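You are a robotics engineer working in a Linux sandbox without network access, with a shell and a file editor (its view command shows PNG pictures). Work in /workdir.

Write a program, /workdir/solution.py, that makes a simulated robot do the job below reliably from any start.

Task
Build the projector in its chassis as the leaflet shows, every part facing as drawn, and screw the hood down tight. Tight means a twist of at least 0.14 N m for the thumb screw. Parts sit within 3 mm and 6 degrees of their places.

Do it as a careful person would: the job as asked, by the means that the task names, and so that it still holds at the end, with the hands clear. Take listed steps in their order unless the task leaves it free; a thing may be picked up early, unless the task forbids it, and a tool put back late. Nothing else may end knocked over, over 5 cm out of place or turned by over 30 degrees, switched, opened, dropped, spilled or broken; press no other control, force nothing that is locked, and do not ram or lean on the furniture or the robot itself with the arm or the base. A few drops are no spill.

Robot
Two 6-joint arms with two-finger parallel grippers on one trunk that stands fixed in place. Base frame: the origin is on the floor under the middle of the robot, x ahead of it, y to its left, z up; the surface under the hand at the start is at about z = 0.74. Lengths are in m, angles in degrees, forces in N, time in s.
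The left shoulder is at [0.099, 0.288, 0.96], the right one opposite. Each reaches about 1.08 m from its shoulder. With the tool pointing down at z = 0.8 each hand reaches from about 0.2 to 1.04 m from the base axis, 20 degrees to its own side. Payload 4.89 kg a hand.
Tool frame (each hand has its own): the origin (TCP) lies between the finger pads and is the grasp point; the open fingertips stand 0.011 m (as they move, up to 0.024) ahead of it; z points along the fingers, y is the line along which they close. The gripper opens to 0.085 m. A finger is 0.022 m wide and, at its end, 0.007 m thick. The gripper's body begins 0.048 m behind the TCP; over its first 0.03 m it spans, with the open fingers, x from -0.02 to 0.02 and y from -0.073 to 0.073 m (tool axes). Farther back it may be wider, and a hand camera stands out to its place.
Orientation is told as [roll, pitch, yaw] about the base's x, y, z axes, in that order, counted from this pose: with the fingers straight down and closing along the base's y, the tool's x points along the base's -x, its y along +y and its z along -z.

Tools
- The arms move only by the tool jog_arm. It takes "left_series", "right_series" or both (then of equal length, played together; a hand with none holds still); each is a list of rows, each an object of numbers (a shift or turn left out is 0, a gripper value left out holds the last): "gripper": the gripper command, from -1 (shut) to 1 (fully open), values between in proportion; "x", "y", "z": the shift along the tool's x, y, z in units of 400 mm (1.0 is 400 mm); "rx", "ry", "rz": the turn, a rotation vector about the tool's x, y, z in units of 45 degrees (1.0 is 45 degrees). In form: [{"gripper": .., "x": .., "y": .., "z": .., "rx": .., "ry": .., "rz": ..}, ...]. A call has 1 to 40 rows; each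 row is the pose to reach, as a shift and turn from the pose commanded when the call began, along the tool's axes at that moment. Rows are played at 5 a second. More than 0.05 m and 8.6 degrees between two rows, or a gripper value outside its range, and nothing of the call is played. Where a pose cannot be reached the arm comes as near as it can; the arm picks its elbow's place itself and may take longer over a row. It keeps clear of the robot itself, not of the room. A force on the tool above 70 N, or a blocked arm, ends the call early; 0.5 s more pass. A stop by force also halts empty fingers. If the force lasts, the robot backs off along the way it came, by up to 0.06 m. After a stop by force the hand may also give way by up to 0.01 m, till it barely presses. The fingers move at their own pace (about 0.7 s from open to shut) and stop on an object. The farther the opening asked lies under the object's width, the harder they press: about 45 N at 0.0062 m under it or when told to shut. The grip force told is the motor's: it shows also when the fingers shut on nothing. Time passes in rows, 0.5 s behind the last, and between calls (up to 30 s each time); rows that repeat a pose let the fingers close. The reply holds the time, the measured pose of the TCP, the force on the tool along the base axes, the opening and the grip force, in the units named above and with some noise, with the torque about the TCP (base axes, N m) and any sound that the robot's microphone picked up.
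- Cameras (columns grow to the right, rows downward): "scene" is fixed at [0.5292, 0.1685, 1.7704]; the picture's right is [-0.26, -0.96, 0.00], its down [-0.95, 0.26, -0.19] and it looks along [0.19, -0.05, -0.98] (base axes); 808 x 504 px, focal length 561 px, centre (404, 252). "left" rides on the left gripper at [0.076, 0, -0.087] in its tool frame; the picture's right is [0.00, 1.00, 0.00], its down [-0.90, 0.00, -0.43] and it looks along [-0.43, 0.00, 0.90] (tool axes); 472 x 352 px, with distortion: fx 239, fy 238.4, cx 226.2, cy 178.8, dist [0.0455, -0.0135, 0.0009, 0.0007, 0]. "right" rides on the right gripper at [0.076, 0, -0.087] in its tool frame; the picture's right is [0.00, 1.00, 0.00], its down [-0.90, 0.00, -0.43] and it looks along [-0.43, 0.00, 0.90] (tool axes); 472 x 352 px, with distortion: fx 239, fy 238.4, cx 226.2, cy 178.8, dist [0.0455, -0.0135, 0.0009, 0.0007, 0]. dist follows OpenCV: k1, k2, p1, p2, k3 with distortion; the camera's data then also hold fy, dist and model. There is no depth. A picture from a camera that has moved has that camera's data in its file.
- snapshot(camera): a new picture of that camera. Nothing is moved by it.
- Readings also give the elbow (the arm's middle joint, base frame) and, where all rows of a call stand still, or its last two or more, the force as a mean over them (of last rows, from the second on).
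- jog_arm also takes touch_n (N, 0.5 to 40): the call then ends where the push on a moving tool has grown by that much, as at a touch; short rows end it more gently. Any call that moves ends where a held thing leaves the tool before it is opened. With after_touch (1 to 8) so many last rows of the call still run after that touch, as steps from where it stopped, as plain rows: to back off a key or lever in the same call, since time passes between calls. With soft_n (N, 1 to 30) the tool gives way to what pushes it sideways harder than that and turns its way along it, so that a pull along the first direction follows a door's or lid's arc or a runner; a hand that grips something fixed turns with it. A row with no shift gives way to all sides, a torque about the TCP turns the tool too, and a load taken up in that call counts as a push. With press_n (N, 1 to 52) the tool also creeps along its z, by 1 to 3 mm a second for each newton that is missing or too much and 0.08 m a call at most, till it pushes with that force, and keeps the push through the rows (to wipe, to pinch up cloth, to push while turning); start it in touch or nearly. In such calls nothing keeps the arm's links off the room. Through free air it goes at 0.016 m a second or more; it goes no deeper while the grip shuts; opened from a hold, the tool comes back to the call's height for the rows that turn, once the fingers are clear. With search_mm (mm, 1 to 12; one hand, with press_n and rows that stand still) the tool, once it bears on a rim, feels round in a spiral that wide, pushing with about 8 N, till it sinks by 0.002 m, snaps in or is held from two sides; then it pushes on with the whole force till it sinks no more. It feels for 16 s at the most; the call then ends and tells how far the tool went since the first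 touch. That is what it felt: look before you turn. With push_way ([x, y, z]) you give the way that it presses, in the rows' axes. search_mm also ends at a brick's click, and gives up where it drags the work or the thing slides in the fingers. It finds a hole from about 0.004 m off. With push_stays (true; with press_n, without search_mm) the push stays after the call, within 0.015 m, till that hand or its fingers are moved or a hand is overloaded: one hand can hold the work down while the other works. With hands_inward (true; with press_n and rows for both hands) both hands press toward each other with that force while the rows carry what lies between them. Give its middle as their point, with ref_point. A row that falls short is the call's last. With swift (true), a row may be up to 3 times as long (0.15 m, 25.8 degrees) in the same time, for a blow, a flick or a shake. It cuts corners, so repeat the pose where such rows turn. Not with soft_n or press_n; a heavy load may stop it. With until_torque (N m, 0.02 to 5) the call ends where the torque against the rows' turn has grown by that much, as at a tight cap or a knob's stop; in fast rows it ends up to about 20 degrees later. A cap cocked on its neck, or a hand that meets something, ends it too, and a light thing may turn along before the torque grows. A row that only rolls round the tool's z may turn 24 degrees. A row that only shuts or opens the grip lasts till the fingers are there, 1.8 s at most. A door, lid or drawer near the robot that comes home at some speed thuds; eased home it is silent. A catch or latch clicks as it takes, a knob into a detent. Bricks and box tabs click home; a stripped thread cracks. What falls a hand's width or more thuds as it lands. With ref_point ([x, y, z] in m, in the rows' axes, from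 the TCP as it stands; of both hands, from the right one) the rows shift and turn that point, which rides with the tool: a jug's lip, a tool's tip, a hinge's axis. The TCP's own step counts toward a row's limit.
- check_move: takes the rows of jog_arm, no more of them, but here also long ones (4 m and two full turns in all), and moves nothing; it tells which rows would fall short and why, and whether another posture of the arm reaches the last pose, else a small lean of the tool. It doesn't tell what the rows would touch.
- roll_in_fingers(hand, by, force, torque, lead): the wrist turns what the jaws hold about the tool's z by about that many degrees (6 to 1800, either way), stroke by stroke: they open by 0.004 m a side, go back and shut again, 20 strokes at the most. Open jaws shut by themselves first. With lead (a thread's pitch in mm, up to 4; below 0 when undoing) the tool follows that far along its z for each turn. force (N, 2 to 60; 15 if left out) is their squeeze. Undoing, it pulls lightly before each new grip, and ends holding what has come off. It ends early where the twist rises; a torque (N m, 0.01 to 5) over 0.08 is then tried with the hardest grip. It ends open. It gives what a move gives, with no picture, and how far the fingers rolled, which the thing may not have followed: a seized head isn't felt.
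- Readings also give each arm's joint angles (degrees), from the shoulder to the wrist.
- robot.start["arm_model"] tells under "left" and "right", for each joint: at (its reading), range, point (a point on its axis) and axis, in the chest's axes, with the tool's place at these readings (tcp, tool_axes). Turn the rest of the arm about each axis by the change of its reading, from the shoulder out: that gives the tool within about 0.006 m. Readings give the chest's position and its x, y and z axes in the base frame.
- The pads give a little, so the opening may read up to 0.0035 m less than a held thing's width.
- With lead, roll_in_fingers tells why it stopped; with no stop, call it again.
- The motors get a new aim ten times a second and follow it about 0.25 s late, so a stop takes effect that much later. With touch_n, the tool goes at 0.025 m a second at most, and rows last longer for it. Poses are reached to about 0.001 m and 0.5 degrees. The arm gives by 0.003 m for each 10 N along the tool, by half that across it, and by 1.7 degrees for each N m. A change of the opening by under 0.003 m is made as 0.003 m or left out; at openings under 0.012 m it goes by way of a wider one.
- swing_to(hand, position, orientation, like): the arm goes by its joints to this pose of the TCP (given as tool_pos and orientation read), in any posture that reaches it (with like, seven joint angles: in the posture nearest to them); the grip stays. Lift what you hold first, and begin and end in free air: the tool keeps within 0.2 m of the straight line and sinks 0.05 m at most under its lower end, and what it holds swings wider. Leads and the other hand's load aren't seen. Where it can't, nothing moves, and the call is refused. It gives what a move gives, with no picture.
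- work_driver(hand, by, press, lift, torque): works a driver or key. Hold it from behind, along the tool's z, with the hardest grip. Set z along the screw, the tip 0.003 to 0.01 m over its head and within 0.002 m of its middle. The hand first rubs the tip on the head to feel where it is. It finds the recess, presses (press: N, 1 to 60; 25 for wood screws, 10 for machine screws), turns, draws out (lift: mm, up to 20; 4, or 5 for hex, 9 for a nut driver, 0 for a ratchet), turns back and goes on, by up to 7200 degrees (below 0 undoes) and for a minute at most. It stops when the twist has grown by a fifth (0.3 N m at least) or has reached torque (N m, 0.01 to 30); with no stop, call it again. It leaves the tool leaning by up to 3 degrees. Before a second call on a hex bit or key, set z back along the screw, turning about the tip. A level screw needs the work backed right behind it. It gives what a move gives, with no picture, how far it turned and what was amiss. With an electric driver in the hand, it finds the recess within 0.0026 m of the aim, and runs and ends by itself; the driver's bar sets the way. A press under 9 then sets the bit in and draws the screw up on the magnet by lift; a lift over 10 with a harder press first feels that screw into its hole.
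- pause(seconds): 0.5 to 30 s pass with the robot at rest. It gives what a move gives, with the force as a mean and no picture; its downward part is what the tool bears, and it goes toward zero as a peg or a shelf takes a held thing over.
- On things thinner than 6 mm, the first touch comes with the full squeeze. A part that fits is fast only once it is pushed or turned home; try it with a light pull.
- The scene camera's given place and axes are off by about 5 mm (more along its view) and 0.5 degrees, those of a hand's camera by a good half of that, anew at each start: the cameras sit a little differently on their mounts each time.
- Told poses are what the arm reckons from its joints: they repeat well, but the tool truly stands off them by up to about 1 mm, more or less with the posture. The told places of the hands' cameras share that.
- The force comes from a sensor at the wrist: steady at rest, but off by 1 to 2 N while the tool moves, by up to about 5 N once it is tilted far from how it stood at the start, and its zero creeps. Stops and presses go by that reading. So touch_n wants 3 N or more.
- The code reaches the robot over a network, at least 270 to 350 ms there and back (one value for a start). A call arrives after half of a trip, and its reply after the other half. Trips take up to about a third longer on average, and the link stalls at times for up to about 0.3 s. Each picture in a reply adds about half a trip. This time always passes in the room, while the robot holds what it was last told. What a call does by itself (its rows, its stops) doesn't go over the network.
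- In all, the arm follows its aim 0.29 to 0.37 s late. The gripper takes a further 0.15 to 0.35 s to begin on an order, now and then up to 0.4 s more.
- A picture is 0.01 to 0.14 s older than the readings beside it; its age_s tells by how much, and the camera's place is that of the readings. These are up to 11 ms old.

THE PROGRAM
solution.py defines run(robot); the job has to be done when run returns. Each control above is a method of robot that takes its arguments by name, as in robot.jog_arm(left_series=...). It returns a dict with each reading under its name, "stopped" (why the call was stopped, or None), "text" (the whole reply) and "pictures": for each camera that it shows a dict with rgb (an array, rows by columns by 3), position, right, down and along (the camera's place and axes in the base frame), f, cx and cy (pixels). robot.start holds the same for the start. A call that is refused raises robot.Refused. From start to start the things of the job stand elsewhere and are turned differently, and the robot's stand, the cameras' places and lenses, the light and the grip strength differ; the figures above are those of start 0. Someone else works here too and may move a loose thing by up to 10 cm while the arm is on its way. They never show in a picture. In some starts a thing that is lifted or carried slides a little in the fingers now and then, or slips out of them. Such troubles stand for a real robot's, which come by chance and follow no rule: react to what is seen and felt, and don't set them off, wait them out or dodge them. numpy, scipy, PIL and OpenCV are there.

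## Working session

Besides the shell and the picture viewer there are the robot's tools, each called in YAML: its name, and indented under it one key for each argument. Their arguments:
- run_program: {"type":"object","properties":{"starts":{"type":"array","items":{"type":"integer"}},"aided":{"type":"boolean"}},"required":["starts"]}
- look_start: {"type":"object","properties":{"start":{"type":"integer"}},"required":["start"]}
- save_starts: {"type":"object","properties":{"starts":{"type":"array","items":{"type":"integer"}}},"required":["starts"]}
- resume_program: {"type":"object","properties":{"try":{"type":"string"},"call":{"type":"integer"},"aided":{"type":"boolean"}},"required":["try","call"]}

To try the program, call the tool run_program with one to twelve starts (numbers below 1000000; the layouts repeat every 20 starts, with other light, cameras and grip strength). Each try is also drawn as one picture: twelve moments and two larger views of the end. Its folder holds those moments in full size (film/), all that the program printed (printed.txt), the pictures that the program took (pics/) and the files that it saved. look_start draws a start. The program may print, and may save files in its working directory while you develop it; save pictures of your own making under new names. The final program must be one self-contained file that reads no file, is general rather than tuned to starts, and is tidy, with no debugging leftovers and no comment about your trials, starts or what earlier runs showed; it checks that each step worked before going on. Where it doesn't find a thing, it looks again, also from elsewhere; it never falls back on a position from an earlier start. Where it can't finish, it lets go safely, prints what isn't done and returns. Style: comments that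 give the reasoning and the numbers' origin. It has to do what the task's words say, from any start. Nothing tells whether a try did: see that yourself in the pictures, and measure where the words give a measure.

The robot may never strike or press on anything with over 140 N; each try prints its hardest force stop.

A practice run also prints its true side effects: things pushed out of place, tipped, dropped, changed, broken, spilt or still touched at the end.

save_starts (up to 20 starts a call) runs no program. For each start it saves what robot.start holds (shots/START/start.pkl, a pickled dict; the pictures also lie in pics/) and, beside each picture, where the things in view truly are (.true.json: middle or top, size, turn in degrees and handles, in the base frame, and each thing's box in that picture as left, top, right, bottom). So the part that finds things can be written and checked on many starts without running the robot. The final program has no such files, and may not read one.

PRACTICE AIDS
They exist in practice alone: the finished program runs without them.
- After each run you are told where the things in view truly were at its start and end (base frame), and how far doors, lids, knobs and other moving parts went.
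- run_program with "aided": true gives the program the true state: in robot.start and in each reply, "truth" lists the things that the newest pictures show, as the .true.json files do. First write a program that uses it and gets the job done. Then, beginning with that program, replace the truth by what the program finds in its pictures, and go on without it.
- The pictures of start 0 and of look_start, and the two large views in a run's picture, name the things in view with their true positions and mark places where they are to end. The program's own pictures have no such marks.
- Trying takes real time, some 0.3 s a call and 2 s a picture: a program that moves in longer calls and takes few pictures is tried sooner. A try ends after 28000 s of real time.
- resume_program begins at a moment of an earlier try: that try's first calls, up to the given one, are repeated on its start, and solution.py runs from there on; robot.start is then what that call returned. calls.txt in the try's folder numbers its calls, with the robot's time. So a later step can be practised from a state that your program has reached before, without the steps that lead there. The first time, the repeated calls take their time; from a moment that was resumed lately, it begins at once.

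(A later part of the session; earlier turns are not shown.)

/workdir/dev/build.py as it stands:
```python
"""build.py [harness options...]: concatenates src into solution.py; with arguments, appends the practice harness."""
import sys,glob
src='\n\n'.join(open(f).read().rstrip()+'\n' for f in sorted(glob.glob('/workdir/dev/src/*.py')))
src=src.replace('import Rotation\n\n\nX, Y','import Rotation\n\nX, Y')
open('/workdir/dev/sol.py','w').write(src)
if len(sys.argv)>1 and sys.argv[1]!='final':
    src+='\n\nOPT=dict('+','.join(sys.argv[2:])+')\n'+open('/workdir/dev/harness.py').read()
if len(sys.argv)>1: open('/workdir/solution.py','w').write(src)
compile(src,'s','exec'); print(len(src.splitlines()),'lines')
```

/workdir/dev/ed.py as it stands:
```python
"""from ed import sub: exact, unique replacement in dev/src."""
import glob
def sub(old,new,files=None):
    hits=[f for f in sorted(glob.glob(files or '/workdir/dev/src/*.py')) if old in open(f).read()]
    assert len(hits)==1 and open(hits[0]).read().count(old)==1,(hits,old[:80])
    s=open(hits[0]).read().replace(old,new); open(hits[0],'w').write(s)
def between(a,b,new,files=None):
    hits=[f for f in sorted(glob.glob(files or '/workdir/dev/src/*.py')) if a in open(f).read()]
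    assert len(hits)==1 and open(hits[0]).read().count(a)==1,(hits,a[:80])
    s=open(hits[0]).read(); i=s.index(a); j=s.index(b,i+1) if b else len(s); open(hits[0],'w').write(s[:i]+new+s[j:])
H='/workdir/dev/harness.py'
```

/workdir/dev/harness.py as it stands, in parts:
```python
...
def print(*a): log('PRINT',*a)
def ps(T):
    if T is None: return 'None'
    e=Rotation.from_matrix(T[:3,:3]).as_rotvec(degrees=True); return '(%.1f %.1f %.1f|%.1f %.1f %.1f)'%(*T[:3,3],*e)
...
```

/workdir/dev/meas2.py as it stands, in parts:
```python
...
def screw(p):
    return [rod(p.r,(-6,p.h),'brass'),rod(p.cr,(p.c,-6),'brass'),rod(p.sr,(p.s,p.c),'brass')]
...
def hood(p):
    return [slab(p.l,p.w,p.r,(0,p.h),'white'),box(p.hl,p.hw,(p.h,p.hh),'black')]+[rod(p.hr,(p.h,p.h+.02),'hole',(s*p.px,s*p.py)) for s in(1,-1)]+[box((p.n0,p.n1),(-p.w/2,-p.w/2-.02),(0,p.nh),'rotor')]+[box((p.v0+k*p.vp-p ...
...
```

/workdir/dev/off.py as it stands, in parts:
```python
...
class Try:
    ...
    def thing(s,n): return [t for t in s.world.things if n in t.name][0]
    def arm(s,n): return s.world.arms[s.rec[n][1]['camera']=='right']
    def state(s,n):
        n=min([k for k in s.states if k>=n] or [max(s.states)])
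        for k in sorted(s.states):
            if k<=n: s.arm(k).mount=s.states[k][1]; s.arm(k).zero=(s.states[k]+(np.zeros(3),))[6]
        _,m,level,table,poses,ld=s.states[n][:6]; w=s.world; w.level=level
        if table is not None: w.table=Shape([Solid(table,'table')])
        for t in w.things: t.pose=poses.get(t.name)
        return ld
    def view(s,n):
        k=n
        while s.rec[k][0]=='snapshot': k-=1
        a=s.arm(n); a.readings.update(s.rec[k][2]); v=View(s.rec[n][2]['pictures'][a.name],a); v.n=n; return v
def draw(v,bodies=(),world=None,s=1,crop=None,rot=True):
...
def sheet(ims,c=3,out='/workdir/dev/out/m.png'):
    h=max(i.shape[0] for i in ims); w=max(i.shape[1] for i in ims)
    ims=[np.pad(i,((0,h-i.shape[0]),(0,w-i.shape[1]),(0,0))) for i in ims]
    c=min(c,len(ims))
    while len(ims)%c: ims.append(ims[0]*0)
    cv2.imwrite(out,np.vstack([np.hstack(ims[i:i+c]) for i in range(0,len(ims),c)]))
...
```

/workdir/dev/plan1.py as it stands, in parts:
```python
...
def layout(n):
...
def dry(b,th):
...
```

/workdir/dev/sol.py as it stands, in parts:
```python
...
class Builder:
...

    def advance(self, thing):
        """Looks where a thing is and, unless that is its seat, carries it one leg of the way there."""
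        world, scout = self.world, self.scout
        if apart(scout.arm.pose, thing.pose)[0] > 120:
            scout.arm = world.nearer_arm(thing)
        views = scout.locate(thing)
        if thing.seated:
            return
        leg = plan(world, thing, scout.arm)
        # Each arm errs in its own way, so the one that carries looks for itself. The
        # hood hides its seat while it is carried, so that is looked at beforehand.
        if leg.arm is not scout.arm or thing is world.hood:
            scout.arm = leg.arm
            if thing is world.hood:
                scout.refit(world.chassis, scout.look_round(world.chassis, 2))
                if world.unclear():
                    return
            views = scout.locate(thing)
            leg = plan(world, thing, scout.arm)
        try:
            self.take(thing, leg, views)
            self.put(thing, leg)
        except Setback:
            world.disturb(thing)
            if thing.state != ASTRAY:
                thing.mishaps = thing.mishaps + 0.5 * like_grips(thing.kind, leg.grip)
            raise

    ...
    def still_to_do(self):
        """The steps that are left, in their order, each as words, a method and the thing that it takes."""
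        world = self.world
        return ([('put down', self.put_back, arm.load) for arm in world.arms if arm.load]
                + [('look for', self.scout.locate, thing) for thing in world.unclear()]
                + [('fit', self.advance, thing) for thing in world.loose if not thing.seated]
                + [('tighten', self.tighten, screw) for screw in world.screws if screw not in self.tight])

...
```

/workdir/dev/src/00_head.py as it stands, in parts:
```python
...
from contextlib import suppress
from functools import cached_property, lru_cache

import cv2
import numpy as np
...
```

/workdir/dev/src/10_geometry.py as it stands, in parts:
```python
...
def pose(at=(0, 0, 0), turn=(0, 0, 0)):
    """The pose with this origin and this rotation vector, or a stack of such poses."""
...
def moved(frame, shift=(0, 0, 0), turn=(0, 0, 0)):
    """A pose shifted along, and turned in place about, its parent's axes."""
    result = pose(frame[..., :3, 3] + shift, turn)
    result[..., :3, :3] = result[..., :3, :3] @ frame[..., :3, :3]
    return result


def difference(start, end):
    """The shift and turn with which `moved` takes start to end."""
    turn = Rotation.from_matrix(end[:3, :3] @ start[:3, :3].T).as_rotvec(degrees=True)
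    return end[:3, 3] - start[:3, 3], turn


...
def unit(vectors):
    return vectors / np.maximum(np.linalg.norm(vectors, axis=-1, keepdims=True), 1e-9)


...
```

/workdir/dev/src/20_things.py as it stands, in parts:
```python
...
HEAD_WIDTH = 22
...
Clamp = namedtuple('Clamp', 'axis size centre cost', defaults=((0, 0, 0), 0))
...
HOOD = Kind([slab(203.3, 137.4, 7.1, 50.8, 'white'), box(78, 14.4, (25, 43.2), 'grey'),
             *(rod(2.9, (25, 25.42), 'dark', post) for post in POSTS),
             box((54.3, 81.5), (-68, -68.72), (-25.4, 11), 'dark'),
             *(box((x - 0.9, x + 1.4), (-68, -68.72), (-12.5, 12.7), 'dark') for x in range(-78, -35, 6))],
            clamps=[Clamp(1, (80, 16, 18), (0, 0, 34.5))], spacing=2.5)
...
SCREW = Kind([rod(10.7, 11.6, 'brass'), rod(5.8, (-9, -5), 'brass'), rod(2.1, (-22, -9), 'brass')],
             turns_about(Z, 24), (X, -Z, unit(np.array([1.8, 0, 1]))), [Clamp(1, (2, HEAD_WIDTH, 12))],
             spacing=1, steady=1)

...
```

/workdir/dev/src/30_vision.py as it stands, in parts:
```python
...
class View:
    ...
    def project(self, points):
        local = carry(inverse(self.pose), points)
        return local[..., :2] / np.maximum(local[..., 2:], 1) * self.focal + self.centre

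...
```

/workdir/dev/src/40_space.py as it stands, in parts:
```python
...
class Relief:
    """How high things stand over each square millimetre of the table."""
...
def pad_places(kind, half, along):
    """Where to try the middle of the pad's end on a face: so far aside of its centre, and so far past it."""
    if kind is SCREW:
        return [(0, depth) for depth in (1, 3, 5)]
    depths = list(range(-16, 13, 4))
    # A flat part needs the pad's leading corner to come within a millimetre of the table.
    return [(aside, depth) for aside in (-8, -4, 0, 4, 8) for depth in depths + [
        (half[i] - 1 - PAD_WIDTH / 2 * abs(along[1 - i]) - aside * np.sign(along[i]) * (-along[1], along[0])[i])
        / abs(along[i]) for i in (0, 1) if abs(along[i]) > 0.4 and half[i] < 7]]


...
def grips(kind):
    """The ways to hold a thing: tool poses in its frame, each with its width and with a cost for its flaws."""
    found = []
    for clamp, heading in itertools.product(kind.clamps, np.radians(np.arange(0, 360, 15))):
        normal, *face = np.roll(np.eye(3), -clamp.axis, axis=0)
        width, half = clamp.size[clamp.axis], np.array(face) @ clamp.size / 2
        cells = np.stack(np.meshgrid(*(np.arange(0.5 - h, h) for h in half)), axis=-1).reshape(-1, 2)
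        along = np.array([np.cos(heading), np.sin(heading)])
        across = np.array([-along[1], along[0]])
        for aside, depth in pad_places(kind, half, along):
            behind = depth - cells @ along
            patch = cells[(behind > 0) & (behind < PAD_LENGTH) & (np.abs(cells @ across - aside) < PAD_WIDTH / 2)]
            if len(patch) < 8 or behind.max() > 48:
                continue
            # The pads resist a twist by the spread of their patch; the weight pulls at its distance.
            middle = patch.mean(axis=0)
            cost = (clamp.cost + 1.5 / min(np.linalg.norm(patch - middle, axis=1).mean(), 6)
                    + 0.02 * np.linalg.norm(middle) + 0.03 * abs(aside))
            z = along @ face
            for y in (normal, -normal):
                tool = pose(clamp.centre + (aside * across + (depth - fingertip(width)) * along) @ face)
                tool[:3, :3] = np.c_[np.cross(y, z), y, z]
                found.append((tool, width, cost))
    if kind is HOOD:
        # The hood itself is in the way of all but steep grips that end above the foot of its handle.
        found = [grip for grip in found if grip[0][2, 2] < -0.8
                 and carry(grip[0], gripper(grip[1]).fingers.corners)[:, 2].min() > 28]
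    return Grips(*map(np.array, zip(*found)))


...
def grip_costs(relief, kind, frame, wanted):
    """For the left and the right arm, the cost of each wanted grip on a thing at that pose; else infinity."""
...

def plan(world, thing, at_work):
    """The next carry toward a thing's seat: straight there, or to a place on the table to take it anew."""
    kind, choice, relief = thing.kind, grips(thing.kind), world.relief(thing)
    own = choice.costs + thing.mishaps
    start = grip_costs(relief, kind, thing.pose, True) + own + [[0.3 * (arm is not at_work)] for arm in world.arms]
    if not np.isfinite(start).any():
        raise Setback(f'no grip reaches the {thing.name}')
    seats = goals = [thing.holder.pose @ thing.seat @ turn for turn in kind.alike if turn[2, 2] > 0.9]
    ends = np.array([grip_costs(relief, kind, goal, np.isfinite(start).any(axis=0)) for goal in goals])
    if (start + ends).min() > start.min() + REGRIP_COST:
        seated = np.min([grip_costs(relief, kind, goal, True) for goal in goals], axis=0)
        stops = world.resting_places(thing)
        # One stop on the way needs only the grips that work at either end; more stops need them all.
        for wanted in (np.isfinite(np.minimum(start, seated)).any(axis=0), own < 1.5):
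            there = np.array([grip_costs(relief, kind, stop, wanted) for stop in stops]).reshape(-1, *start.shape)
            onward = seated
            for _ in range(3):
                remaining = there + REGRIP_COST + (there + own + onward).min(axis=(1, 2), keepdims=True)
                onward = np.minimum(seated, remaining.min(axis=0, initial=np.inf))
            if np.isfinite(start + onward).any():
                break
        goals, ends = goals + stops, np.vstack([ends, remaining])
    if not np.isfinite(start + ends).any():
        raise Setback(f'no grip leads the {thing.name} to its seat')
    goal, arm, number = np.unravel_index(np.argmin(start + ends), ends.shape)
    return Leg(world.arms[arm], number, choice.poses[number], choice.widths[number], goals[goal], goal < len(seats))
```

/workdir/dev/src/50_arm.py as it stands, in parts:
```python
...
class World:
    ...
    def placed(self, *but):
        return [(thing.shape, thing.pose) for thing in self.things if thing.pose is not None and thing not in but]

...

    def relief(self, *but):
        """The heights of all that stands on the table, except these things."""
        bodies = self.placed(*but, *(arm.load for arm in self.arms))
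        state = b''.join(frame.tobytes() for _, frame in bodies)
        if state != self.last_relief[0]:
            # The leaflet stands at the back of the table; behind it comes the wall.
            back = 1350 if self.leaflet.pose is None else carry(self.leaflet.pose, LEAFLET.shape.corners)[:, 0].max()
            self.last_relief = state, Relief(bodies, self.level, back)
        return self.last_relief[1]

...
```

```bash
sub("    shoulder = np.array([60, 420 * side, 960])\n","    shoulder = shoulder_of(side)\n")
sub("def way_out(",'''def like_grips(kind, grip):
    """Which of a kind's grips are within 10 mm and 20 degrees of this one."""
    off = inverse(grip) @ grips(kind).poses
    return (np.linalg.norm(off[:, :3, 3], axis=1) < 10) & (Rotation.from_matrix(off[:, :3, :3]).magnitude() < 0.35)


def way_out(''')
sub('''    def disturb(self''','''    def unclear(self):
        """The things that have to be looked for before the work goes on, those that have fallen first."""
        return sorted((thing for thing in self.loose if thing.state and not self.shut_in(thing)),
                      key=lambda thing: -thing.state)

    def nearer_arm(self, thing):
        """The arm that is better placed for both a thing and the chassis."""
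        return self.arms[0 if thing.pose[1, 3] + self.chassis.pose[1, 3] > 0 else 1]

    def disturb(self''')
# harness
between("def _contest","def _study",'''def _contest(self,thing,best,views,doubt=None):
    b,rival=yield; log('  seen',thing.name,len(views),views[-1].arm.name[0],ps(b.pose),sg(b),'RIVAL' if rival is not None else '','FLIP' if b is not best else '','' if b.sure else 'UNSURE',truth_of(thing,b.pose))
trace(Scout,'contest',_contest)
''',H)
sub("if t.astray}","if t.state}",H); sub("if t.astray and t not in was: log('  ASTRAY',t.name,np.round(colour_support(v,t.shape,t.pose,self.world.bodies(t)),2)","if t.state and t not in was: log('  ALARM',t.name,np.round(colour_support(v,t.shape,t.pose,self.world.bodies(t)),2).tolist()",H)
sub("v.arm.load and v.arm.load.name)","v.arm.load and v.arm.load.name,v.arm.zero)",H)
sub("def _seated(self,t):","def _seated(t):",H); sub("trace(Builder,'seated',_seated)","trace(globals(),'is_seated',_seated)",H)
sub("'score %.0f votes %.2f share %.2f worst %.2f'","'s%.0f v%.2f e%.2f w%.2f'",H)
sub("            r=getattr(s.r,name)(**kw);",'''            w=_S.get('w'); a=w and [a for a in w.arms if a.load]
            if a and name=='jog_arm' and len(kw)==1 and _S['drops']<OPT.get('maxdrops',4) and any(k in a[0].load.name for k in OPT.get('only',[''])):
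                key=a[0].name+'_series'; rows=kw[key]
                if len(rows)>4 and _R.random()<OPT.get('drop',0)*len(rows)/30:
                    i=_R.integers(len(rows)-2); g=min(1,2*(a[0].gap+14)/85-1); _S['drops']+=1; log('FORCED DROP',a[0].load.name,'row',i,'of',len(rows))
                    r=dict(s.r.jog_arm(**{key:rows[:i]+[dict(x,gripper=g) for x in rows[i:i+4]]})); r['stopped']='the held thing left the tool'; _S['n']+=1; s.keep(name,kw,r); return r
            r=getattr(s.r,name)(**kw);''',H)
sub("pics=0)","pics=0,drops=0); _R=np.random.default_rng()",H)
sub("    yield; log('stock level","    _S['w']=self.world; yield; log('stock level",H)
sub("    try: _run(","    global _R; _R=np.random.default_rng([OPT.get('seed',0),int(abs(sum(robot.start['left_tool_pos'])+robot.start['pictures']['scene']['position'][0])*1e4)])\n    try: _run(",H)
O='/workdir/dev/off.py'
sub("s.arm(k).mount=s.states[k][1]","s.arm(k).mount=s.states[k][1]; s.arm(k).zero=(s.states[k]+(np.zeros(3),))[6]",O); sub("=s.states[n]; w=","=s.states[n][:6]; w=",O)
EOF
python build.py dev; python -m pyflakes sol.py 2>&1 | head
cat > plan1.py <<'EOF'
"""Kinematic dry run of the planner and routes on all layouts, with true poses and no vision."""
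from off import *
import json,time
def layout(n):
    class R: start=pickle.load(open(f'/workdir/shots/{n}/start.pkl','rb'))
    b=Builder(R); w=b.world; tr=[]
    for f in glob.glob(f'/workdir/shots/{n}/**/*.true.json',recursive=True):
        j=json.load(open(f)); tr+=j if isinstance(j,list) else j['things']
    used=[]
    for th in w.loose+[w.chassis,w.leaflet]:
        key=th.name.split()[-1] if 'fresnel' not in th.name else 'fresnel'
        x=[x for x in tr if key in x['name'] and x['centre'] not in used]
        if not x: continue
        x=x[0]; used.append(x['centre'])
        T=pose(turn=x['yaw']*Z)@(pose(turn=180*Z)@SCREW.resting(X) if th.kind is SCREW else pose())
        T[:3,3]=np.array(x['centre'])*1000-T[:3,:3]@(th.shape.corners.max(0)+th.shape.corners.min(0))/2; th.pose=T
    c=w.parts[4].pose[:3,3]*(1,1,0)+(-60,-285,740)
    w.jig.pose=w.chassis.pose=pose(c,-90*Z); w.rack.pose=pose(c+(60,245,0),-90*Z); w.stand.pose=pose(c+(-135,-100,0),-90*Z); w.bin.pose=pose(c+(350,-440,0))
    if w.leaflet.pose is None: w.leaflet.pose=pose(c+(260,-20,0),-90*Z)
    w.table=Shape([box((c[0]-245,c[0]+432),(c[1]-600,c[1]+600),(-1,0),'table')])
    for a in w.arms: a.readings[a.name+'_finger_gap']=.085
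    def follow(arm,path,stride=None):
        T=path[-1]; arm.readings[arm.name+'_tool_pos']=T[:3,3]/1000; arm.readings[arm.name+'_orientation']=Rotation.from_matrix((T@inverse(DOWN))[:3,:3]).as_euler('xyz',degrees=True)
    Arm.follow=follow; Arm.open_to=lambda a,g:a.readings.update({a.name+'_finger_gap':g/1000})
    class V:
        def __init__(s,a): s.eye=carry(a.pose,CAMERA_AT)
    Scout.view=lambda s:V(s.arm)
    for a in w.arms: a.follow([moved(a.pose,(HIGH-a.pose[2,3])*Z)])
    return b
def dry(b,th):
    w,s=b.world,b.scout; out=''; s.arm=w.nearer_arm(th)
    for _ in range(5):
        v=s.look_round(th,2); base=angle(v[0].eye-th.pose[:3,3],v[1].eye-th.pose[:3,3])
        if base<25: out+='base%.0f!'%base
        leg=plan(w,th,s.arm); a=leg.arm; T=th.pose@leg.grip
        out+='%s%d:%.0f>%.0f%s'%(a.name[0],leg.width,angle(T[:3,2],-Z),angle((leg.goal@leg.grip)[:3,2],-Z),'' if leg.final else '+')
        s.travel(a,s.raised(a,moved(T,35*way_out(T)))); a.follow([moved(T,35*way_out(T))]); a.open_to(leg.width); a.load=th; a.hold=inverse(leg.grip)
        s.travel(a,s.raised(a,leg.goal@leg.grip)); a.load=None; th.pose=leg.goal; a.follow([moved(leg.goal@leg.grip,35*Z)])
        if leg.final: s.look_round(th,2); return out.replace(':0>0','')
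    return out+'LOOP'
if __name__=='__main__':
  for n in map(int,sys.argv[1:]):
    b=layout(n); out=[]; t0=time.time()
    for th in b.world.loose:
        if th.pose is None: th.pose=th.holder.pose@th.seat; out.append('?'); continue
        try: out.append(dry(b,th))
        except Setback as e: out.append(f'[{th.name}: {e}]'); th.pose=th.holder.pose@th.seat; b.scout.arm.load=None
    for sc in b.world.screws:
        try: a,T=b.turning_pose(sc); b.scout.travel(a,b.scout.raised(a,T)); out.append('T%s%.0f'%(a.name[0],angle(T[:3,2],-Z)))
        except Setback as e: out.append(f'[{e}]')
    print(n,b.world.chassis.pose[:2,3],*out,'%.0fs'%(time.time()-t0),flush=True)
EOF
export OMP_NUM_THREADS=1; (python plan1.py 0 1 2 3 4 5 6 7 8 9 2>&1 | tail -12 > out/a.txt &  sleep 2; python plan1.py 10 11 12 13 14 15 16 17 18 19 2>&1 | tail -12 > out/b.txt; wait); cat out/a.txt out/b.txt
```

```text
1894 lines
python3.13: No module named pyflakes
0 [830.  70.] l44 l46 l52 l52 l52 l5:15>15 l32 l56 r40:15>15 r16:15>15 l22:30>60 r22+r22:30>60 Tr3 Tl0 10s
1 [780. -30.] l44 r46 l52 l52 l52 l5:15>15 l32 l56 l40 r16 r22:30>60 r22:30>60 Tr0 Tr0 7s
2 [780.  20.] base9!l28:30>30+l44 l46 l52 l52 l52 l52 l32 l56 l40 r16 l22:30>60 l22:30>60 Tr0 Tr0 8s
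3 [680.  70.] l44 l46 l52 l52 l52 l52 l32 l56 l40 r16 l22:30>60 l22:30>60 Tl0 Tl0 7s
4 [680.  70.] l44 l46 l52 l52 l52 l52 l32 l56 r40 r16 r22:30>60 l22:30>60 Tl0 Tl0 7s
5 [730.  20.] l44 l46 l52 l52 l52 l52 r32 l56 l40 r16 [first thumb screw: no grip reaches the first thumb screw] l22:30>60 Tl0 Tl0 7s
6 [680. -30.] l44 l46 l52 l52 l52 l52 r32 l56 l40 r16 r22+r22:30>60 r22:30>60 Tr0 Tr0 8s
7 [730. -30.] l44 l46 l52 l52 l52 l52 l32 l56 r40 r16 r22:30>60 r22:30>60 Tr0 Tr0 7s
8 [ 780. -130.] r44 r46 l52:15>15 r52:15>15 l52:15>15 r5:15>15 l32:15>15 r56 r40 r16 r22:30>60 r22:15>15+r22:30>60 Tr0 Tr0 7s
9 [730. -80.] r44 l46 l52 l52 l52 l5:15>15 r32 l56 l40 r16 r22:30>60 [second thumb screw: no grip reaches the second thumb screw] Tr0 Tr0 6s
10 [730. -80.] base19!l44:30>30 r46 l52 l52 l52 l5:15>15 r32 l56 r40 r16 r22:30>60 r22:30>60 Tr0 Tr0 10s
11 [ 830. -130.] r44 r46 l52:30>30 r5:15>15 l52:30>30 r5:30>30 l32:15>15 r5:15>15 r40 r16 r22:30>60 [second thumb screw: no grip reaches the second thumb screw] Tr0 Tr0 7s
12 [830. -30.] l44 l46 l52:15>15 l52:15>15 l52:15>15 r5:45>45 r32:15>15 l56 l40 r16 r22:30>60 [second thumb screw: no grip reaches the second thumb screw] Tr0 Tr0 7s
13 [ 630. -130.] l44 r46 l52 r52 l52 r52 r32 r56 r40 r16 r22:30>60 r22:30>30+r22:30>60 Tr0 Tr0 8s
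14 [830. -80.] r44 l46:15>15 l52:15>15 l5:15>15 l52:30>30 r5:30>30 r32 l56 r40 r16 [first thumb screw: no grip reaches the first thumb screw] r22:30>60 Tr0 Tr0 7s
15 [680. -30.] l44 r46 l52 l52 l52 l52 l32 l56 r40 r16 r22:30>60 r22:30>60 Tr0 Tr0 8s
16 [630.  20.] l44 l46 l52 l52 l52 l52 l32 l56 l40 r16 l22:30>60 r22:30>60 Tr0 Tr0 7s
17 [780.  70.] l44 l46 l52 l52 l52 l52 l32 l56 l40 r16 l22:15>15+l22:30>60 r22:30>60 Tr0 Tr0 7s
18 [630.  70.] l44 l46 l52 l52 l52 l52 l32 l56 l40 r16 l22:30>60 l22:30>60 Tl0 Tl0 7s
19 [780. -30.] l44 l46:15>15 l52 l52 l52 l5:15>15 l32 l56 r40 r16 r22:30>60 l22:30>60 Tr0 Tr0 7s
```

```bash
cd /workdir/dev
cat > plan2.py <<'EOF'
from plan1 import *
ims=[]
for n in map(int,sys.argv[1:]):
    b=layout(n); w=b.world
    im=cv2.applyColorMap(np.clip((w.relief().heights-740)*4,0,255).astype('u1'),cv2.COLORMAP_VIRIDIS); c=(w.chassis.pose[:2,3]-Relief.CORNER).astype(int)
    ims.append(cv2.putText(im[c[0]-100:c[0]+260,c[1]-230:c[1]+230][::-1,::-1].copy(),str(n),(5,20),0,.7,(0,0,255),2))
    for th in w.parts: th.pose=th.holder.pose@th.seat
    for sc in w.screws:
        h=w.hood.pose; r=[]
        for hp,lp in ((h,w.leaflet.pose),(w.chassis.pose@w.hood.seat,w.leaflet.pose),(h,None)):
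            w.hood.pose=hp; l=w.leaflet.pose; w.leaflet.pose=lp; r.append(np.isfinite(grip_costs(w.relief(sc),SCREW,sc.pose,True)).sum(1)); w.leaflet.pose=l
        w.hood.pose=h; print(n,sc.pose[:2,3],sc.pose[:2,3]-w.chassis.pose[:2,3],sc.pose[:2,2],r,ps(w.leaflet.pose))
sheet(ims,3)
EOF
python plan2.py 5 9 11 12 14 8
```

```text
5 [618.14  53.9 ] [-111.86   33.9 ] [ 0.02 -1.  ] [array([26, 26]), array([0, 0]), array([26, 26])] (990.0 0.0 740.0|0.0 0.0 -90.0)
5 [666.82 273.1 ] [-63.18 253.1 ] [0.97 0.26] [array([31, 16]), array([31, 16]), array([31, 16])] (990.0 0.0 740.0|0.0 0.0 -90.0)
9 [ 524.98 -259.42] [-205.02 -179.42] [-0.74 -0.67] [array([37, 32]), array([37, 32]), array([37, 32])] (990.0 -100.0 740.0|0.0 0.0 -90.0)
9 [839.53 -59.87] [109.53  20.13] [-0.8 -0.6] [array([0, 6]), array([0, 0]), array([0, 6])] (990.0 -100.0 740.0|0.0 0.0 -90.0)
11 [654.98 -72.87] [-175.02   57.13] [-0.99  0.14] [array([31, 31]), array([31, 31]), array([31, 31])] (1090.0 -150.0 740.0|0.0 0.0 -90.0)
11 [ 930.1  -214.56] [100.1  -84.56] [-0.36 -0.93] [array([0, 0]), array([0, 0]), array([0, 0])] (1090.0 -150.0 740.0|0.0 0.0 -90.0)
12 [ 718.98 -235.13] [-111.02 -205.13] [-0.99 -0.14] [array([17, 14]), array([17, 19]), array([17, 14])] (1090.0 -50.0 740.0|0.0 0.0 -90.0)
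12 [936.1  -95.71] [106.1  -65.71] [0.63 0.78] [array([0, 2]), array([0, 0]), array([0, 2])] (1090.0 -50.0 740.0|0.0 0.0 -90.0)
14 [ 929.32 -100.08] [ 99.32 -20.08] [-0.21  0.98] [array([0, 0]), array([0, 0]), array([0, 0])] (1090.0 -100.0 740.0|0.0 0.0 -90.0)
14 [601.92 -18.93] [-228.08   61.07] [-0.87 -0.48] [array([39, 19]), array([39, 19]), array([39, 19])] (1090.0 -100.0 740.0|0.0 0.0 -90.0)
8 [ 599.45 -359.95] [-180.55 -229.95] [-0.19 -0.98] [array([15, 38]), array([15, 38]), array([15, 38])] (1045.0 -139.0 741.0|-0.0 -0.0 -92.0)
8 [ 903.23 -172.39] [123.23 -42.39] [-0.34  0.94] [array([ 0, 24]), array([0, 4]), array([ 0, 30])] (1045.0 -139.0 741.0|-0.0 -0.0 -92.0)
```

View /workdir/dev/out/m.png

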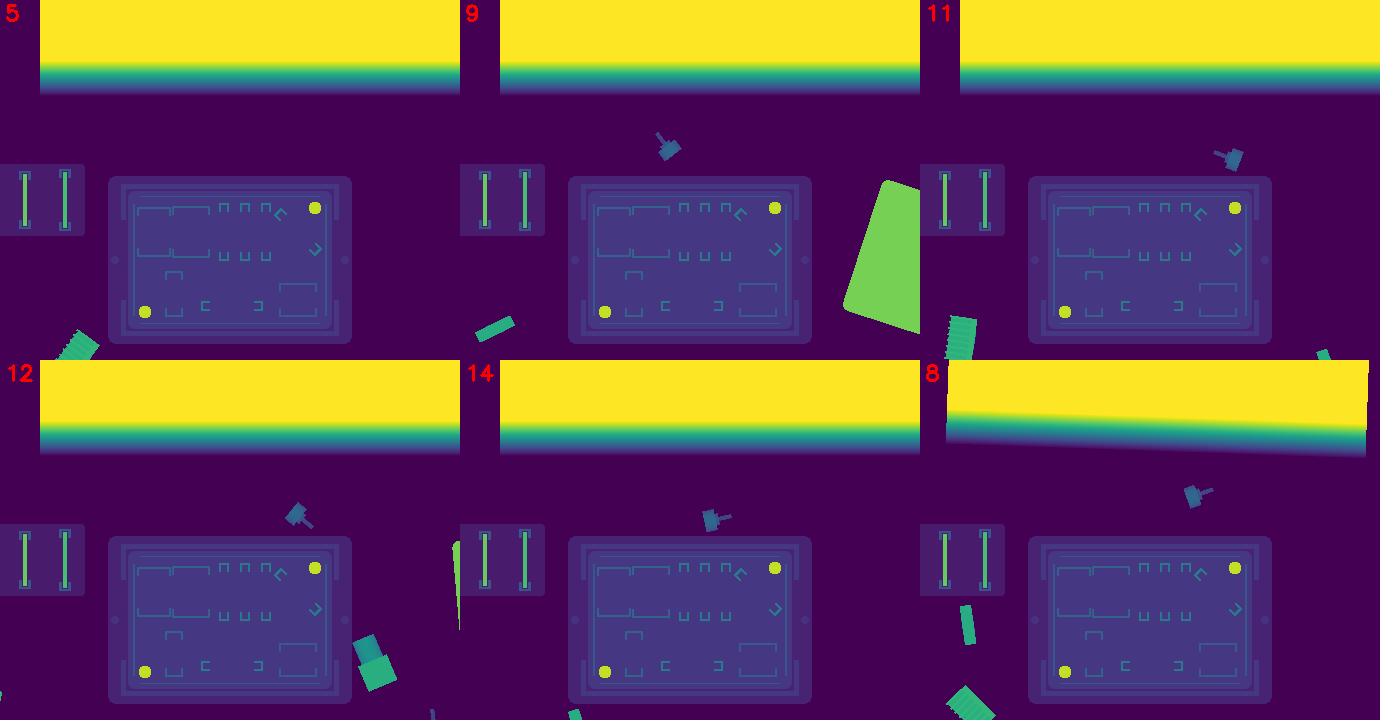

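```bash
cd /workdir/dev && python - <<'EOF'
from ed import *
sub("[Clamp(1, (2, HEAD_WIDTH, 12))],\n             spacing=1","\n             [Clamp(1, (2, HEAD_WIDTH, 12)), Clamp(2, (4, 4, 28), (0, 0, -8))], spacing=1")
sub("unit(np.array([1.8, 0, 1]))), \n","unit(np.array([1.8, 0, 1]))),\n")
sub("    if kind is HOOD:\n        # The hood itself","""    if kind is SCREW:
        # The head is round, so any of its diameters will do.
        found += [(turn @ tool, width, cost) for tool, width, cost in found if width == HEAD_WIDTH
                  for turn in kind.alike[1:12]]
    if kind is HOOD:
        # The hood itself""")
between("def plan(","    kind, choice, relief",'''def plan(world, thing, at_work, aside=False):
    """The next carry toward a thing's seat: straight there, or to a place on the table to take it anew.

    With `aside` it is always the latter.
    """
''')
sub("np.isfinite(start).any(axis=0)) for goal in goals])","np.isfinite(start).any(axis=0) & (not aside)) for goal in goals])")
sub('''    def unclear(self''','''    def cramped(self, screw):
        """Whether the hood, once it is on, would keep the hands from a screw that lay 5 mm nearer to it."""
        toward = difference(screw.pose, self.chassis.pose)[0] * (1, 1, 0)
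        if self.hood.seated or np.linalg.norm(toward) > 250:
            return False
        relief = self.relief(screw, *self.parts, also=[(HOOD.shape, self.chassis.pose @ self.hood.seat)])
        return not np.isfinite(grip_costs(relief, SCREW, moved(screw.pose, 5 * unit(toward)), True)).any()

    def unclear(self''')
sub("def relief(self, *but):","def relief(self, *but, also=()):")
sub("bodies = self.placed(*but, *(arm.load for arm in self.arms))","bodies = [*self.placed(*but, *(arm.load for arm in self.arms)), *also]")
sub("def advance(self, thing):","def advance(self, thing, aside=False):")
sub("        leg = plan(world, thing, scout.arm)\n        # Each","        leg = plan(world, thing, scout.arm, aside)\n        # Each")
sub("            leg = plan(world, thing, scout.arm)","            leg = plan(world, thing, scout.arm, aside)")
sub("                + [('fit',","                + [('move aside', partial(self.advance, aside=True), screw)\n                   for screw in world.screws if world.cramped(screw)]\n                + [('fit',")
sub("lru_cache\n\nimport","lru_cache, partial\n\nimport")
P='/workdir/dev/plan1.py'
sub("def dry(b,th):","def dry(b,th,aside=False):",P); sub("plan(w,th,s.arm)","plan(w,th,s.arm,aside)",P); sub("if leg.final: s.look","if leg.final or aside: s.look",P)
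sub("    for th in b.world.loose:\n","""    for sc in b.world.screws:
        if b.world.cramped(sc):
            try: out.append('A:'+dry(b,sc,True))
            except Setback as e: out.append(f'[aside {e}]'); b.scout.arm.load=None
    for th in b.world.loose:
""",P)
EOF
export OMP_NUM_THREADS=1; (python plan1.py 0 1 2 3 4 5 6 7 8 9 2>&1 | tail -12 > out/a.txt &  sleep 2; python plan1.py 10 11 12 13 14 15 16 17 18 19 2>&1 | tail -12 > out/b.txt; wait); cat out/a.txt out/b.txt | sed -E 's/ [lr]44.* r16/ .../'
```

```text
0 [830.  70.] ...:15>15 l22:30>60 r22+r22:30>60 Tr3 Tl0 11s
1 [780. -30.] ... r22:30>60 r22:30>60 Tr0 Tr0 7s
2 [780.  20.] base9!l28:30>30+l44 l46 l52 l52 l52 l52 l32 l56 l40 r16 l22:30>60 l22:30>60 Tr0 Tr0 9s
3 [680.  70.] ... l22:30>60 l22:30>60 Tl0 Tl0 7s
4 [680.  70.] ... r22:30>60 l22:30>60 Tl0 Tl0 7s
5 [730.  20.] ... l28+l22:30>60 l22:30>60 Tl0 Tl0 8s
6 [680. -30.] ... r22+r22:30>60 r22:30>60 Tr0 Tr0 8s
7 [730. -30.] ... r22:30>60 r22:30>60 Tr0 Tr0 7s
8 [ 780. -130.] ... r22:30>60 r28+r22:30>60 Tr0 Tr0 8s
9 [730. -80.] ... r22:30>60 r28:15>15+r22:30>60 Tr0 Tr0 8s
10 [730. -80.] base19!l44:30>30 r46 l52 l52 l52 l5:15>15 r32 l56 r40 r16 r22:30>60 r22:30>60 Tr0 Tr0 10s
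11 [ 830. -130.] A:r28+ ... r22:30>60 r22:30>60 Tr0 Tr0 8s
12 [830. -30.] A:r22:15>15+ ... r22:30>60 r22:30>60 Tr0 Tr0 9s
13 [ 630. -130.] ... r22:30>60 r28:15>15+r22:30>60 Tr0 Tr0 8s
14 [830. -80.] A:r28:15>15+ ... l22:45>45 r22:30>60 Tr0 Tr0 8s
15 [680. -30.] ... r22:30>60 r22:30>60 Tr0 Tr0 7s
16 [630.  20.] ... l22:30>60 r22:30>60 Tr0 Tr0 7s
17 [780.  70.] ... l22:15>15+l22:30>60 r22:30>60 Tr0 Tr0 8s
18 [630.  70.] ... l22:30>60 l22:30>60 Tl0 Tl0 7s
19 [780. -30.] ... r22:30>60 l22:30>60 Tr0 Tr0 7s
```

```bash
cd /workdir && python dev/build.py dev
```

```text
1911 lines
```

run_program:
  starts: [0,2,11,14,9,18]
  aided: true

```text
start 0: the program ran to its end; ended at 1247 s after 402 calls; force stops 0; side effects: none; picture: runs/014_start0/film.png
truly, at the start (base frame, m): finned lamp block middle [0.961, 0.376, 0.761], turned -176.0 degrees; blue light funnel middle [0.695, 0.247, 0.761], turned -15.0 degrees; fresnel lens middle [0.89, 0.395, 0.767], turned -90.0 degrees; picture panel middle [0.89, 0.355, 0.767], turned -90.0 degrees; fresnel lens middle [0.89, 0.275, 0.767], turned -90.0 degrees; fold mirror middle [0.89, 0.315, 0.767], turned -90.0 degrees; lens unit middle [0.653, 0.133, 0.76], turned -25.0 degrees; cooling fan middle [0.742, -0.078, 0.76], turned 175.0 degrees; driver board middle [0.89, 0.235, 0.765], turned -90.0 degrees; projector hood middle [0.753, -0.225, 0.774], turned -17.0 degrees; thumb screw middle [0.622, 0.029, 0.751], turned -15.0 degrees; thumb screw middle [0.821, -0.084, 0.751], turned 81.0 degrees; projector chassis middle [0.83, 0.07, 0.772], turned -90.0 degrees
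truly, at the end (base frame, m): lens unit middle [0.778, 0.001, 0.77], turned -90.0 degrees; projector hood middle [0.83, 0.07, 0.784], turned -90.0 degrees; thumb screw middle [0.778, 0.154, 0.802], turned 122.0 degrees; thumb screw middle [0.882, -0.016, 0.802], turned -151.0 degrees

start 2: the program ran to its end; ended at 1346 s after 428 calls; force stops 0; side effects: none; picture: runs/014_start2/film.png
truly, at the start (base frame, m): finned lamp block middle [1.031, 0.251, 0.761], turned 38.0 degrees; blue light funnel middle [0.669, 0.376, 0.761], turned -148.0 degrees; fresnel lens middle [0.84, 0.345, 0.767], turned -90.0 degrees; picture panel middle [0.84, 0.305, 0.767], turned -90.0 degrees; fresnel lens middle [0.84, 0.225, 0.767], turned -90.0 degrees; fold mirror middle [0.84, 0.265, 0.767], turned -90.0 degrees; lens unit middle [0.575, 0.051, 0.76], turned -29.0 degrees; cooling fan middle [0.88, 0.097, 0.76], turned -33.0 degrees; driver board middle [0.84, 0.185, 0.765], turned -90.0 degrees; projector hood middle [0.695, -0.289, 0.774], turned -69.0 degrees; thumb screw middle [0.759, 0.258, 0.751], turned -54.0 degrees; thumb screw middle [0.635, 0.029, 0.751], turned -179.0 degrees; projector chassis middle [0.78, 0.02, 0.772], turned -90.0 degrees
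truly, at the end (base frame, m): lens unit middle [0.728, -0.048, 0.77], turned -90.0 degrees; projector hood middle [0.78, 0.021, 0.784], turned -90.0 degrees; thumb screw middle [0.832, -0.065, 0.802], turned -176.0 degrees; thumb screw middle [0.728, 0.105, 0.802], turned 138.0 degrees

start 11: the program ran to its end; ended at 1456 s after 483 calls; force stops 0; side effects: none; picture: runs/014_start11/film.png
truly, at the start (base frame, m): finned lamp block middle [0.751, 0.059, 0.761], turned -98.0 degrees; blue light funnel middle [0.725, 0.131, 0.761], turned 38.0 degrees; fresnel lens middle [0.89, 0.195, 0.767], turned -90.0 degrees; picture panel middle [0.89, 0.155, 0.767], turned -90.0 degrees; fresnel lens middle [0.89, 0.075, 0.767], turned -90.0 degrees; fold mirror middle [0.89, 0.115, 0.767], turned -90.0 degrees; lens unit middle [0.72, 0.258, 0.76], turned -126.0 degrees; cooling fan middle [0.721, -0.308, 0.76], turned 109.0 degrees; driver board middle [0.89, 0.035, 0.765], turned -90.0 degrees; projector hood middle [0.693, -0.466, 0.774], turned 72.0 degrees; thumb screw middle [0.663, -0.074, 0.751], turned 172.0 degrees; thumb screw middle [0.933, -0.207, 0.751], turned -111.0 degrees; projector chassis middle [0.83, -0.13, 0.772], turned -90.0 degrees
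truly, at the end (base frame, m): finned lamp block middle [0.858, -0.054, 0.771], turned -90.0 degrees; blue light funnel middle [0.858, -0.091, 0.771], turned -90.0 degrees; fresnel lens middle [0.858, -0.124, 0.772], turned -90.0 degrees; picture panel middle [0.858, -0.145, 0.772], turned -90.0 degrees; fresnel lens middle [0.858, -0.166, 0.772], turned -90.0 degrees; fold mirror middle [0.858, -0.198, 0.772], turned -45.0 degrees; lens unit middle [0.778, -0.198, 0.77], turned -90.0 degrees; cooling fan middle [0.796, -0.074, 0.77], turned -90.0 degrees; driver board middle [0.784, -0.132, 0.77], turned 0.0 degrees; projector hood middle [0.829, -0.129, 0.784], turned -90.0 degrees; thumb screw middle [0.882, -0.215, 0.802], turned -159.0 degrees; thumb screw middle [0.778, -0.045, 0.802], turned -148.0 degrees

start 14: the program ran to its end; ended at 1365 s after 451 calls; force stops 0; side effects: none; picture: runs/014_start14/film.png
truly, at the start (base frame, m): finned lamp block middle [0.662, 0.073, 0.761], turned -168.0 degrees; blue light funnel middle [0.772, 0.235, 0.761], turned -139.0 degrees; fresnel lens middle [0.89, 0.245, 0.767], turned -90.0 degrees; picture panel middle [0.89, 0.205, 0.767], turned -90.0 degrees; fresnel lens middle [0.89, 0.125, 0.767], turned -90.0 degrees; fold mirror middle [0.89, 0.165, 0.767], turned -90.0 degrees; lens unit middle [0.69, -0.029, 0.76], turned -8.0 degrees; cooling fan middle [0.721, 0.031, 0.76], turned -73.0 degrees; driver board middle [0.89, 0.085, 0.765], turned -90.0 degrees; projector hood middle [0.853, -0.414, 0.774], turned 3.0 degrees; thumb screw middle [0.931, -0.108, 0.751], turned 102.0 degrees; thumb screw middle [0.609, -0.015, 0.751], turned -151.0 degrees; projector chassis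 middle [0.83, -0.08, 0.772], turned -90.0 degrees
truly, at the end (base frame, m): lens unit middle [0.778, -0.148, 0.77], turned -90.0 degrees; projector hood middle [0.829, -0.079, 0.784], turned -90.0 degrees; thumb screw middle [0.882, -0.165, 0.802], turned 174.0 degrees; thumb screw middle [0.778, 0.005, 0.802], turned -165.0 degrees

start 9: the program ran to its end; ended at 1341 s after 437 calls; force stops 0; side effects: none; picture: runs/014_start9/film.png
truly, at the start (base frame, m): finned lamp block middle [0.529, 0.058, 0.761], turned 178.0 degrees; blue light funnel middle [0.694, 0.205, 0.761], turned -125.0 degrees; fresnel lens middle [0.79, 0.245, 0.767], turned -90.0 degrees; picture panel middle [0.79, 0.205, 0.767], turned -90.0 degrees; fresnel lens middle [0.79, 0.125, 0.767], turned -90.0 degrees; fold mirror middle [0.79, 0.165, 0.767], turned -90.0 degrees; lens unit middle [0.553, -0.08, 0.76], turned -155.0 degrees; cooling fan middle [0.661, 0.115, 0.76], turned 26.0 degrees; driver board middle [0.79, 0.085, 0.765], turned -90.0 degrees; projector hood middle [0.715, -0.349, 0.774], turned 72.0 degrees; thumb screw middle [0.531, -0.254, 0.751], turned -138.0 degrees; thumb screw middle [0.846, -0.055, 0.751], turned -143.0 degrees; projector chassis middle [0.73, -0.08, 0.772], turned -90.0 degrees
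truly, at the end (base frame, m): finned lamp block middle [0.758, -0.004, 0.771], turned -90.0 degrees; blue light funnel middle [0.758, -0.041, 0.771], turned -90.0 degrees; fresnel lens middle [0.758, -0.116, 0.772], turned 90.0 degrees; picture panel middle [0.758, -0.095, 0.772], turned 90.0 degrees; fresnel lens middle [0.758, -0.074, 0.772], turned 90.0 degrees; fold mirror middle [0.758, -0.148, 0.772], turned -45.0 degrees; lens unit middle [0.678, -0.148, 0.77], turned -90.0 degrees; cooling fan middle [0.696, -0.024, 0.77], turned -90.0 degrees; driver board middle [0.684, -0.082, 0.77], turned 0.0 degrees; projector hood middle [0.73, -0.08, 0.784], turned -90.0 degrees; thumb screw middle [0.678, 0.005, 0.802], turned -143.0 degrees; thumb screw middle [0.782, -0.165, 0.802], turned -166.0 degrees

start 18: the program ran to its end; ended at 1312 s after 425 calls; force stops 0; side effects: none; picture: runs/014_start18/film.png
truly, at the start (base frame, m): finned lamp block middle [0.612, 0.479, 0.761], turned 39.0 degrees; blue light funnel middle [0.529, 0.339, 0.761], turned -163.0 degrees; fresnel lens middle [0.69, 0.395, 0.767], turned -90.0 degrees; picture panel middle [0.69, 0.355, 0.767], turned -90.0 degrees; fresnel lens middle [0.69, 0.275, 0.767], turned -90.0 degrees; fold mirror middle [0.69, 0.315, 0.767], turned -90.0 degrees; lens unit middle [0.44, 0.198, 0.76], turned -99.0 degrees; cooling fan middle [0.723, 0.117, 0.76], turned -8.0 degrees; driver board middle [0.69, 0.235, 0.765], turned -90.0 degrees; projector hood middle [0.656, -0.21, 0.774], turned 79.0 degrees; thumb screw middle [0.47, 0.123, 0.751], turned -138.0 degrees; thumb screw middle [0.449, 0.014, 0.751], turned -80.0 degrees; projector chassis middle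 [0.63, 0.07, 0.772], turned -90.0 degrees; projector leaflet middle [0.904, 0.05, 0.873], turned -99.0 degrees
truly, at the end (base frame, m): lens unit middle [0.578, 0.003, 0.77], turned -90.0 degrees; projector hood middle [0.63, 0.07, 0.784], turned -90.0 degrees; thumb screw middle [0.682, -0.015, 0.802], turned -177.0 degrees; thumb screw middle [0.578, 0.155, 0.802], turned 145.0 degrees
```

```bash
cd /workdir; cat > dev/brief <<'EOF'
#!/bin/bash
# brief NNN: the notable lines of each try of a batch
for d in /workdir/runs/$1_*; do s=${d##*start}; echo "== $s"; /workdir/dev/lg $1:$s 48 | grep -E "${2:-Setback|Giving|Not done|is built|CRASH|Error|FORCED|FAILED|first touch|seated False|END|UNSURE|ALARM}" | cut -c1-${W:-150} | head -${N:-22}; done
EOF
chmod +x dev/brief; dev/brief 014
```

```text
== 0
238 reply jog_arm ['the left tool went since the first touch: [-.001, .0015, -.0005]']
266 reply jog_arm ['the right tool went since the first touch: [.0008, .0005, .0001]']
402 PRINT The projector is built and its hood is screwed down tight.
402 END pics 109
== 11
272 PRINT Setback: the board is not where it was.
402 PRINT Setback: the second thumb screw has slipped out of the fingers.
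483 PRINT The projector is built and its hood is screwed down tight.
483 END pics 129
== 14
180 PRINT Setback: the picture panel is not where it was.
451 PRINT The projector is built and its hood is screwed down tight.
451 END pics 120
== 18
208 PRINT Setback: the fingers have not closed on the lens unit as they should.
425 PRINT The projector is built and its hood is screwed down tight.
425 END pics 115
== 2
207 ALARM lens unit [1527.96, -1, 1] ERR(-11.3 -102.2 .7 yaw 23)
207 PRINT Setback: the lens unit is not where it was.
212 study FAILED lens unit (581.4 62.5 760.7|0 0 -28.5) ERR(-11.3 -102.2 .7 yaw 23)
428 PRINT The projector is built and its hood is screwed down tight.
428 END pics 119
== 9
83 ALARM funnel [1805.76, -.77, .9] ERR(-8.3 -53.6 2.3 yaw -1)
254 reply jog_arm ['the left tool went since the first touch: [-.0026, .0005, -.0004]', 'stopped in row 5 (left hand): it sank and bears again, or is 
437 PRINT The projector is built and its hood is screwed down tight.
437 END pics 113
```

```bash
cd /workdir; export W=140; dev/lg 014:0 224 267 "PRINT|seated|touch\"" ; echo; dev/lg 014:11 264 283 "refit|seated"|head -5; dev/lg 014:14 174 182; dev/lg 014:18 199 216; dev/lg 014:9 239 262
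```

```text
232 hold (0 0 .1|0 -.1 0) ERR(.4 -.9 .7 yaw 2 tilt 0/1)
232 refit chassis (0 -.2 -.2|0 0 0) ERR(-.2 -1.1 1.3 yaw 0)
237 hold (.1 0 .1|0 0 .1) ERR(.3 -1.1 .3 yaw 1 tilt 0/1)
238 reply jog_arm ['the left tool went since the first touch: [-.001, .0015, -.0005]']
238 let go board in seat (-.6 1.3 -1.1|.5 -.8 -2) F [ 6. -1.6 1.2] gape 5 ERR(-.7 -.9 .2 yaw -1 tilt 1/0)
245 seen board 2 l (783.9 67.9 771|0 0 -1.1) s2762 v0.69 e0.85 w0.75 ERR(0 -1.1 1 yaw -0)
245 refit chassis (.2 .4 -.2|0 0 -.4) ERR(0 -.7 1.1 yaw -0)
250 seen fan 2 r (741.6 -78.8 761.4|0 0 -5.3) s3290 v0.86 e0.89 w0.89 ERR(-.4 -.8 1.4 yaw 180)
250 plan fan right width 40 final lean 15->15 tip [. . .]
260 hold (-.6 0 -.5|0 .1 0) ERR(-.5 -1.1 2 yaw 180)
260 refit chassis (.1 .3 .4|0 0 0) ERR(0 -.5 1.4 yaw -0)
265 hold (.3 0 .3|0 -.1 0) ERR(-.6 -.9 1.7 yaw -180)
266 reply jog_arm ['the right tool went since the first touch: [.0008, .0005, .0001]']
266 let go fan in seat (.3 .4 .3|.7 -.7 -179.5) F [-4.6 -5.7 11.1] gape 3 ERR(-.2 -1.6 1.7 yaw -180 tilt 1/1)

268 seen board 2 r (889.5 34.9 766|0 0 -90.1) s3273 v0.81 e0.94 w0.92 ERR(-.5 -.2 1 yaw -0)
268 plan board right width 5 final lean 15->15 tip [ . 1. -3.9]
272 PRINT Setback: the board is not where it was.
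278 seen lamp 2 r (856.8 -54.9 771.8|0 0 -90.2) s5920 v0.46 e0.89 w0.87 ERR(-.2 0 .8 yaw -0)
282 seen board 2 r (889.5 34.9 766|0 0 -90.1) s2574 v0.57 e0.86 w0.71 ERR(-.5 -.2 1 yaw -0)
177 seen picture panel 2 l (889.5 204.8 768.6|0 0 89.9) s3111 v0.64 e0.78 w0.72 ERR(-.5 -.2 1.6 yaw 180)
177 plan picture panel left width 52 final lean 30->30 tip [-4.9 . 7.5]
180 PRINT Setback: the picture panel is not where it was.
200 seen lens unit 2 l (451.7 195.9 761.7|0 0 -99.5) s5064 v0.92 e0.92 w0.87 ERR(-.3 -.1 1.7 yaw -0)
200 plan lens unit left width 32 final lean 0->0 tip [ . -. -4.]
208 PRINT Setback: the fingers have not closed on the lens unit as they should.
213 seen lens unit 2 l (421.3 143.6 761.7|-.2 -.5 -91.1) s5318 v0.94 e0.90 w0.86 ERR(.2 -.1 1.7 yaw 1)
215 seen lens unit 3 l (421.3 143.7 761.7|0 0 -91.3) s7478 v0.96 e0.92 w0.86 ERR(.2 0 1.7 yaw 1)
239 seen board 2 l (789.3 84.4 767.5|0 0 -90.1) s2506 v0.72 e0.87 w0.87 ERR(-.7 -.7 2.5 yaw -0)
239 plan board left width 56 final lean 0->0 tip [. . .]
248 hold (.4 0 .3|.1 -.1 -.1) ERR(-.1 -.1 2.1 yaw 0)
248 refit chassis (.5 -.2 -.1|0 0 -.1) ERR(.4 -.7 2 yaw -0)
252 reply jog_arm ["stopped in row 8 (left hand): touch"]
253 hold (-.1 0 -.1|0 0 0) ERR(-.2 -.1 2.4 yaw 0)
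254 reply jog_arm ['the left tool went since the first touch: [-.0026, .0005, -.0004]', 'stopped in row 5 (left hand): it sank and bears aga
254 let go board in seat (-2 .8 -.2|-.2 -.9 .2) F [-.2 -.1 .7] gape 5 ERR(-.5 .2 1.7 yaw 0 tilt 1/3)
261 seen board 2 l (683.4 -83.2 771.7|0 0 -.1) s2850 v0.69 e0.88 w0.80 ERR(-.5 -1.2 1.7 yaw -0)
261 refit chassis (-1.1 .5 -.2|0 0 .1) ERR(-.7 -1.2 1.8 yaw 0)
261 seated True board (.1 0 0|0 0 -.1)
```

```bash
cd /workdir/dev && cat > zoom.py <<'EOF'
"""zoom.py RUN:start,n,thing[,state] ...: crops with and without overlay"""
from off import *
ims=[]; T={}
for a in sys.argv[1:]:
    r,n,th,*st=a.split(','); t=T[r]=T.get(r) or Try(r); T={r:t}; n=max(k for k in t.states if k<=int(n)); t.state(int(st[0]) if st else n); v=t.view(n)
    c=np.clip(v.project(t.thing(th).pose[:3,3]),90,v.size-90).astype(int)
    ims+=[draw(v,b,t.world,1.9,(*(c-90),*(c+90))) for b in ([],t.world.placed())]
sheet(ims,4)
EOF
python zoom.py 014:11,272,board 014:14,180,panel 014:0,232,board 014:0,260,fan 014:9,249,board 014:9,253,board
```

```text
(no output)
```

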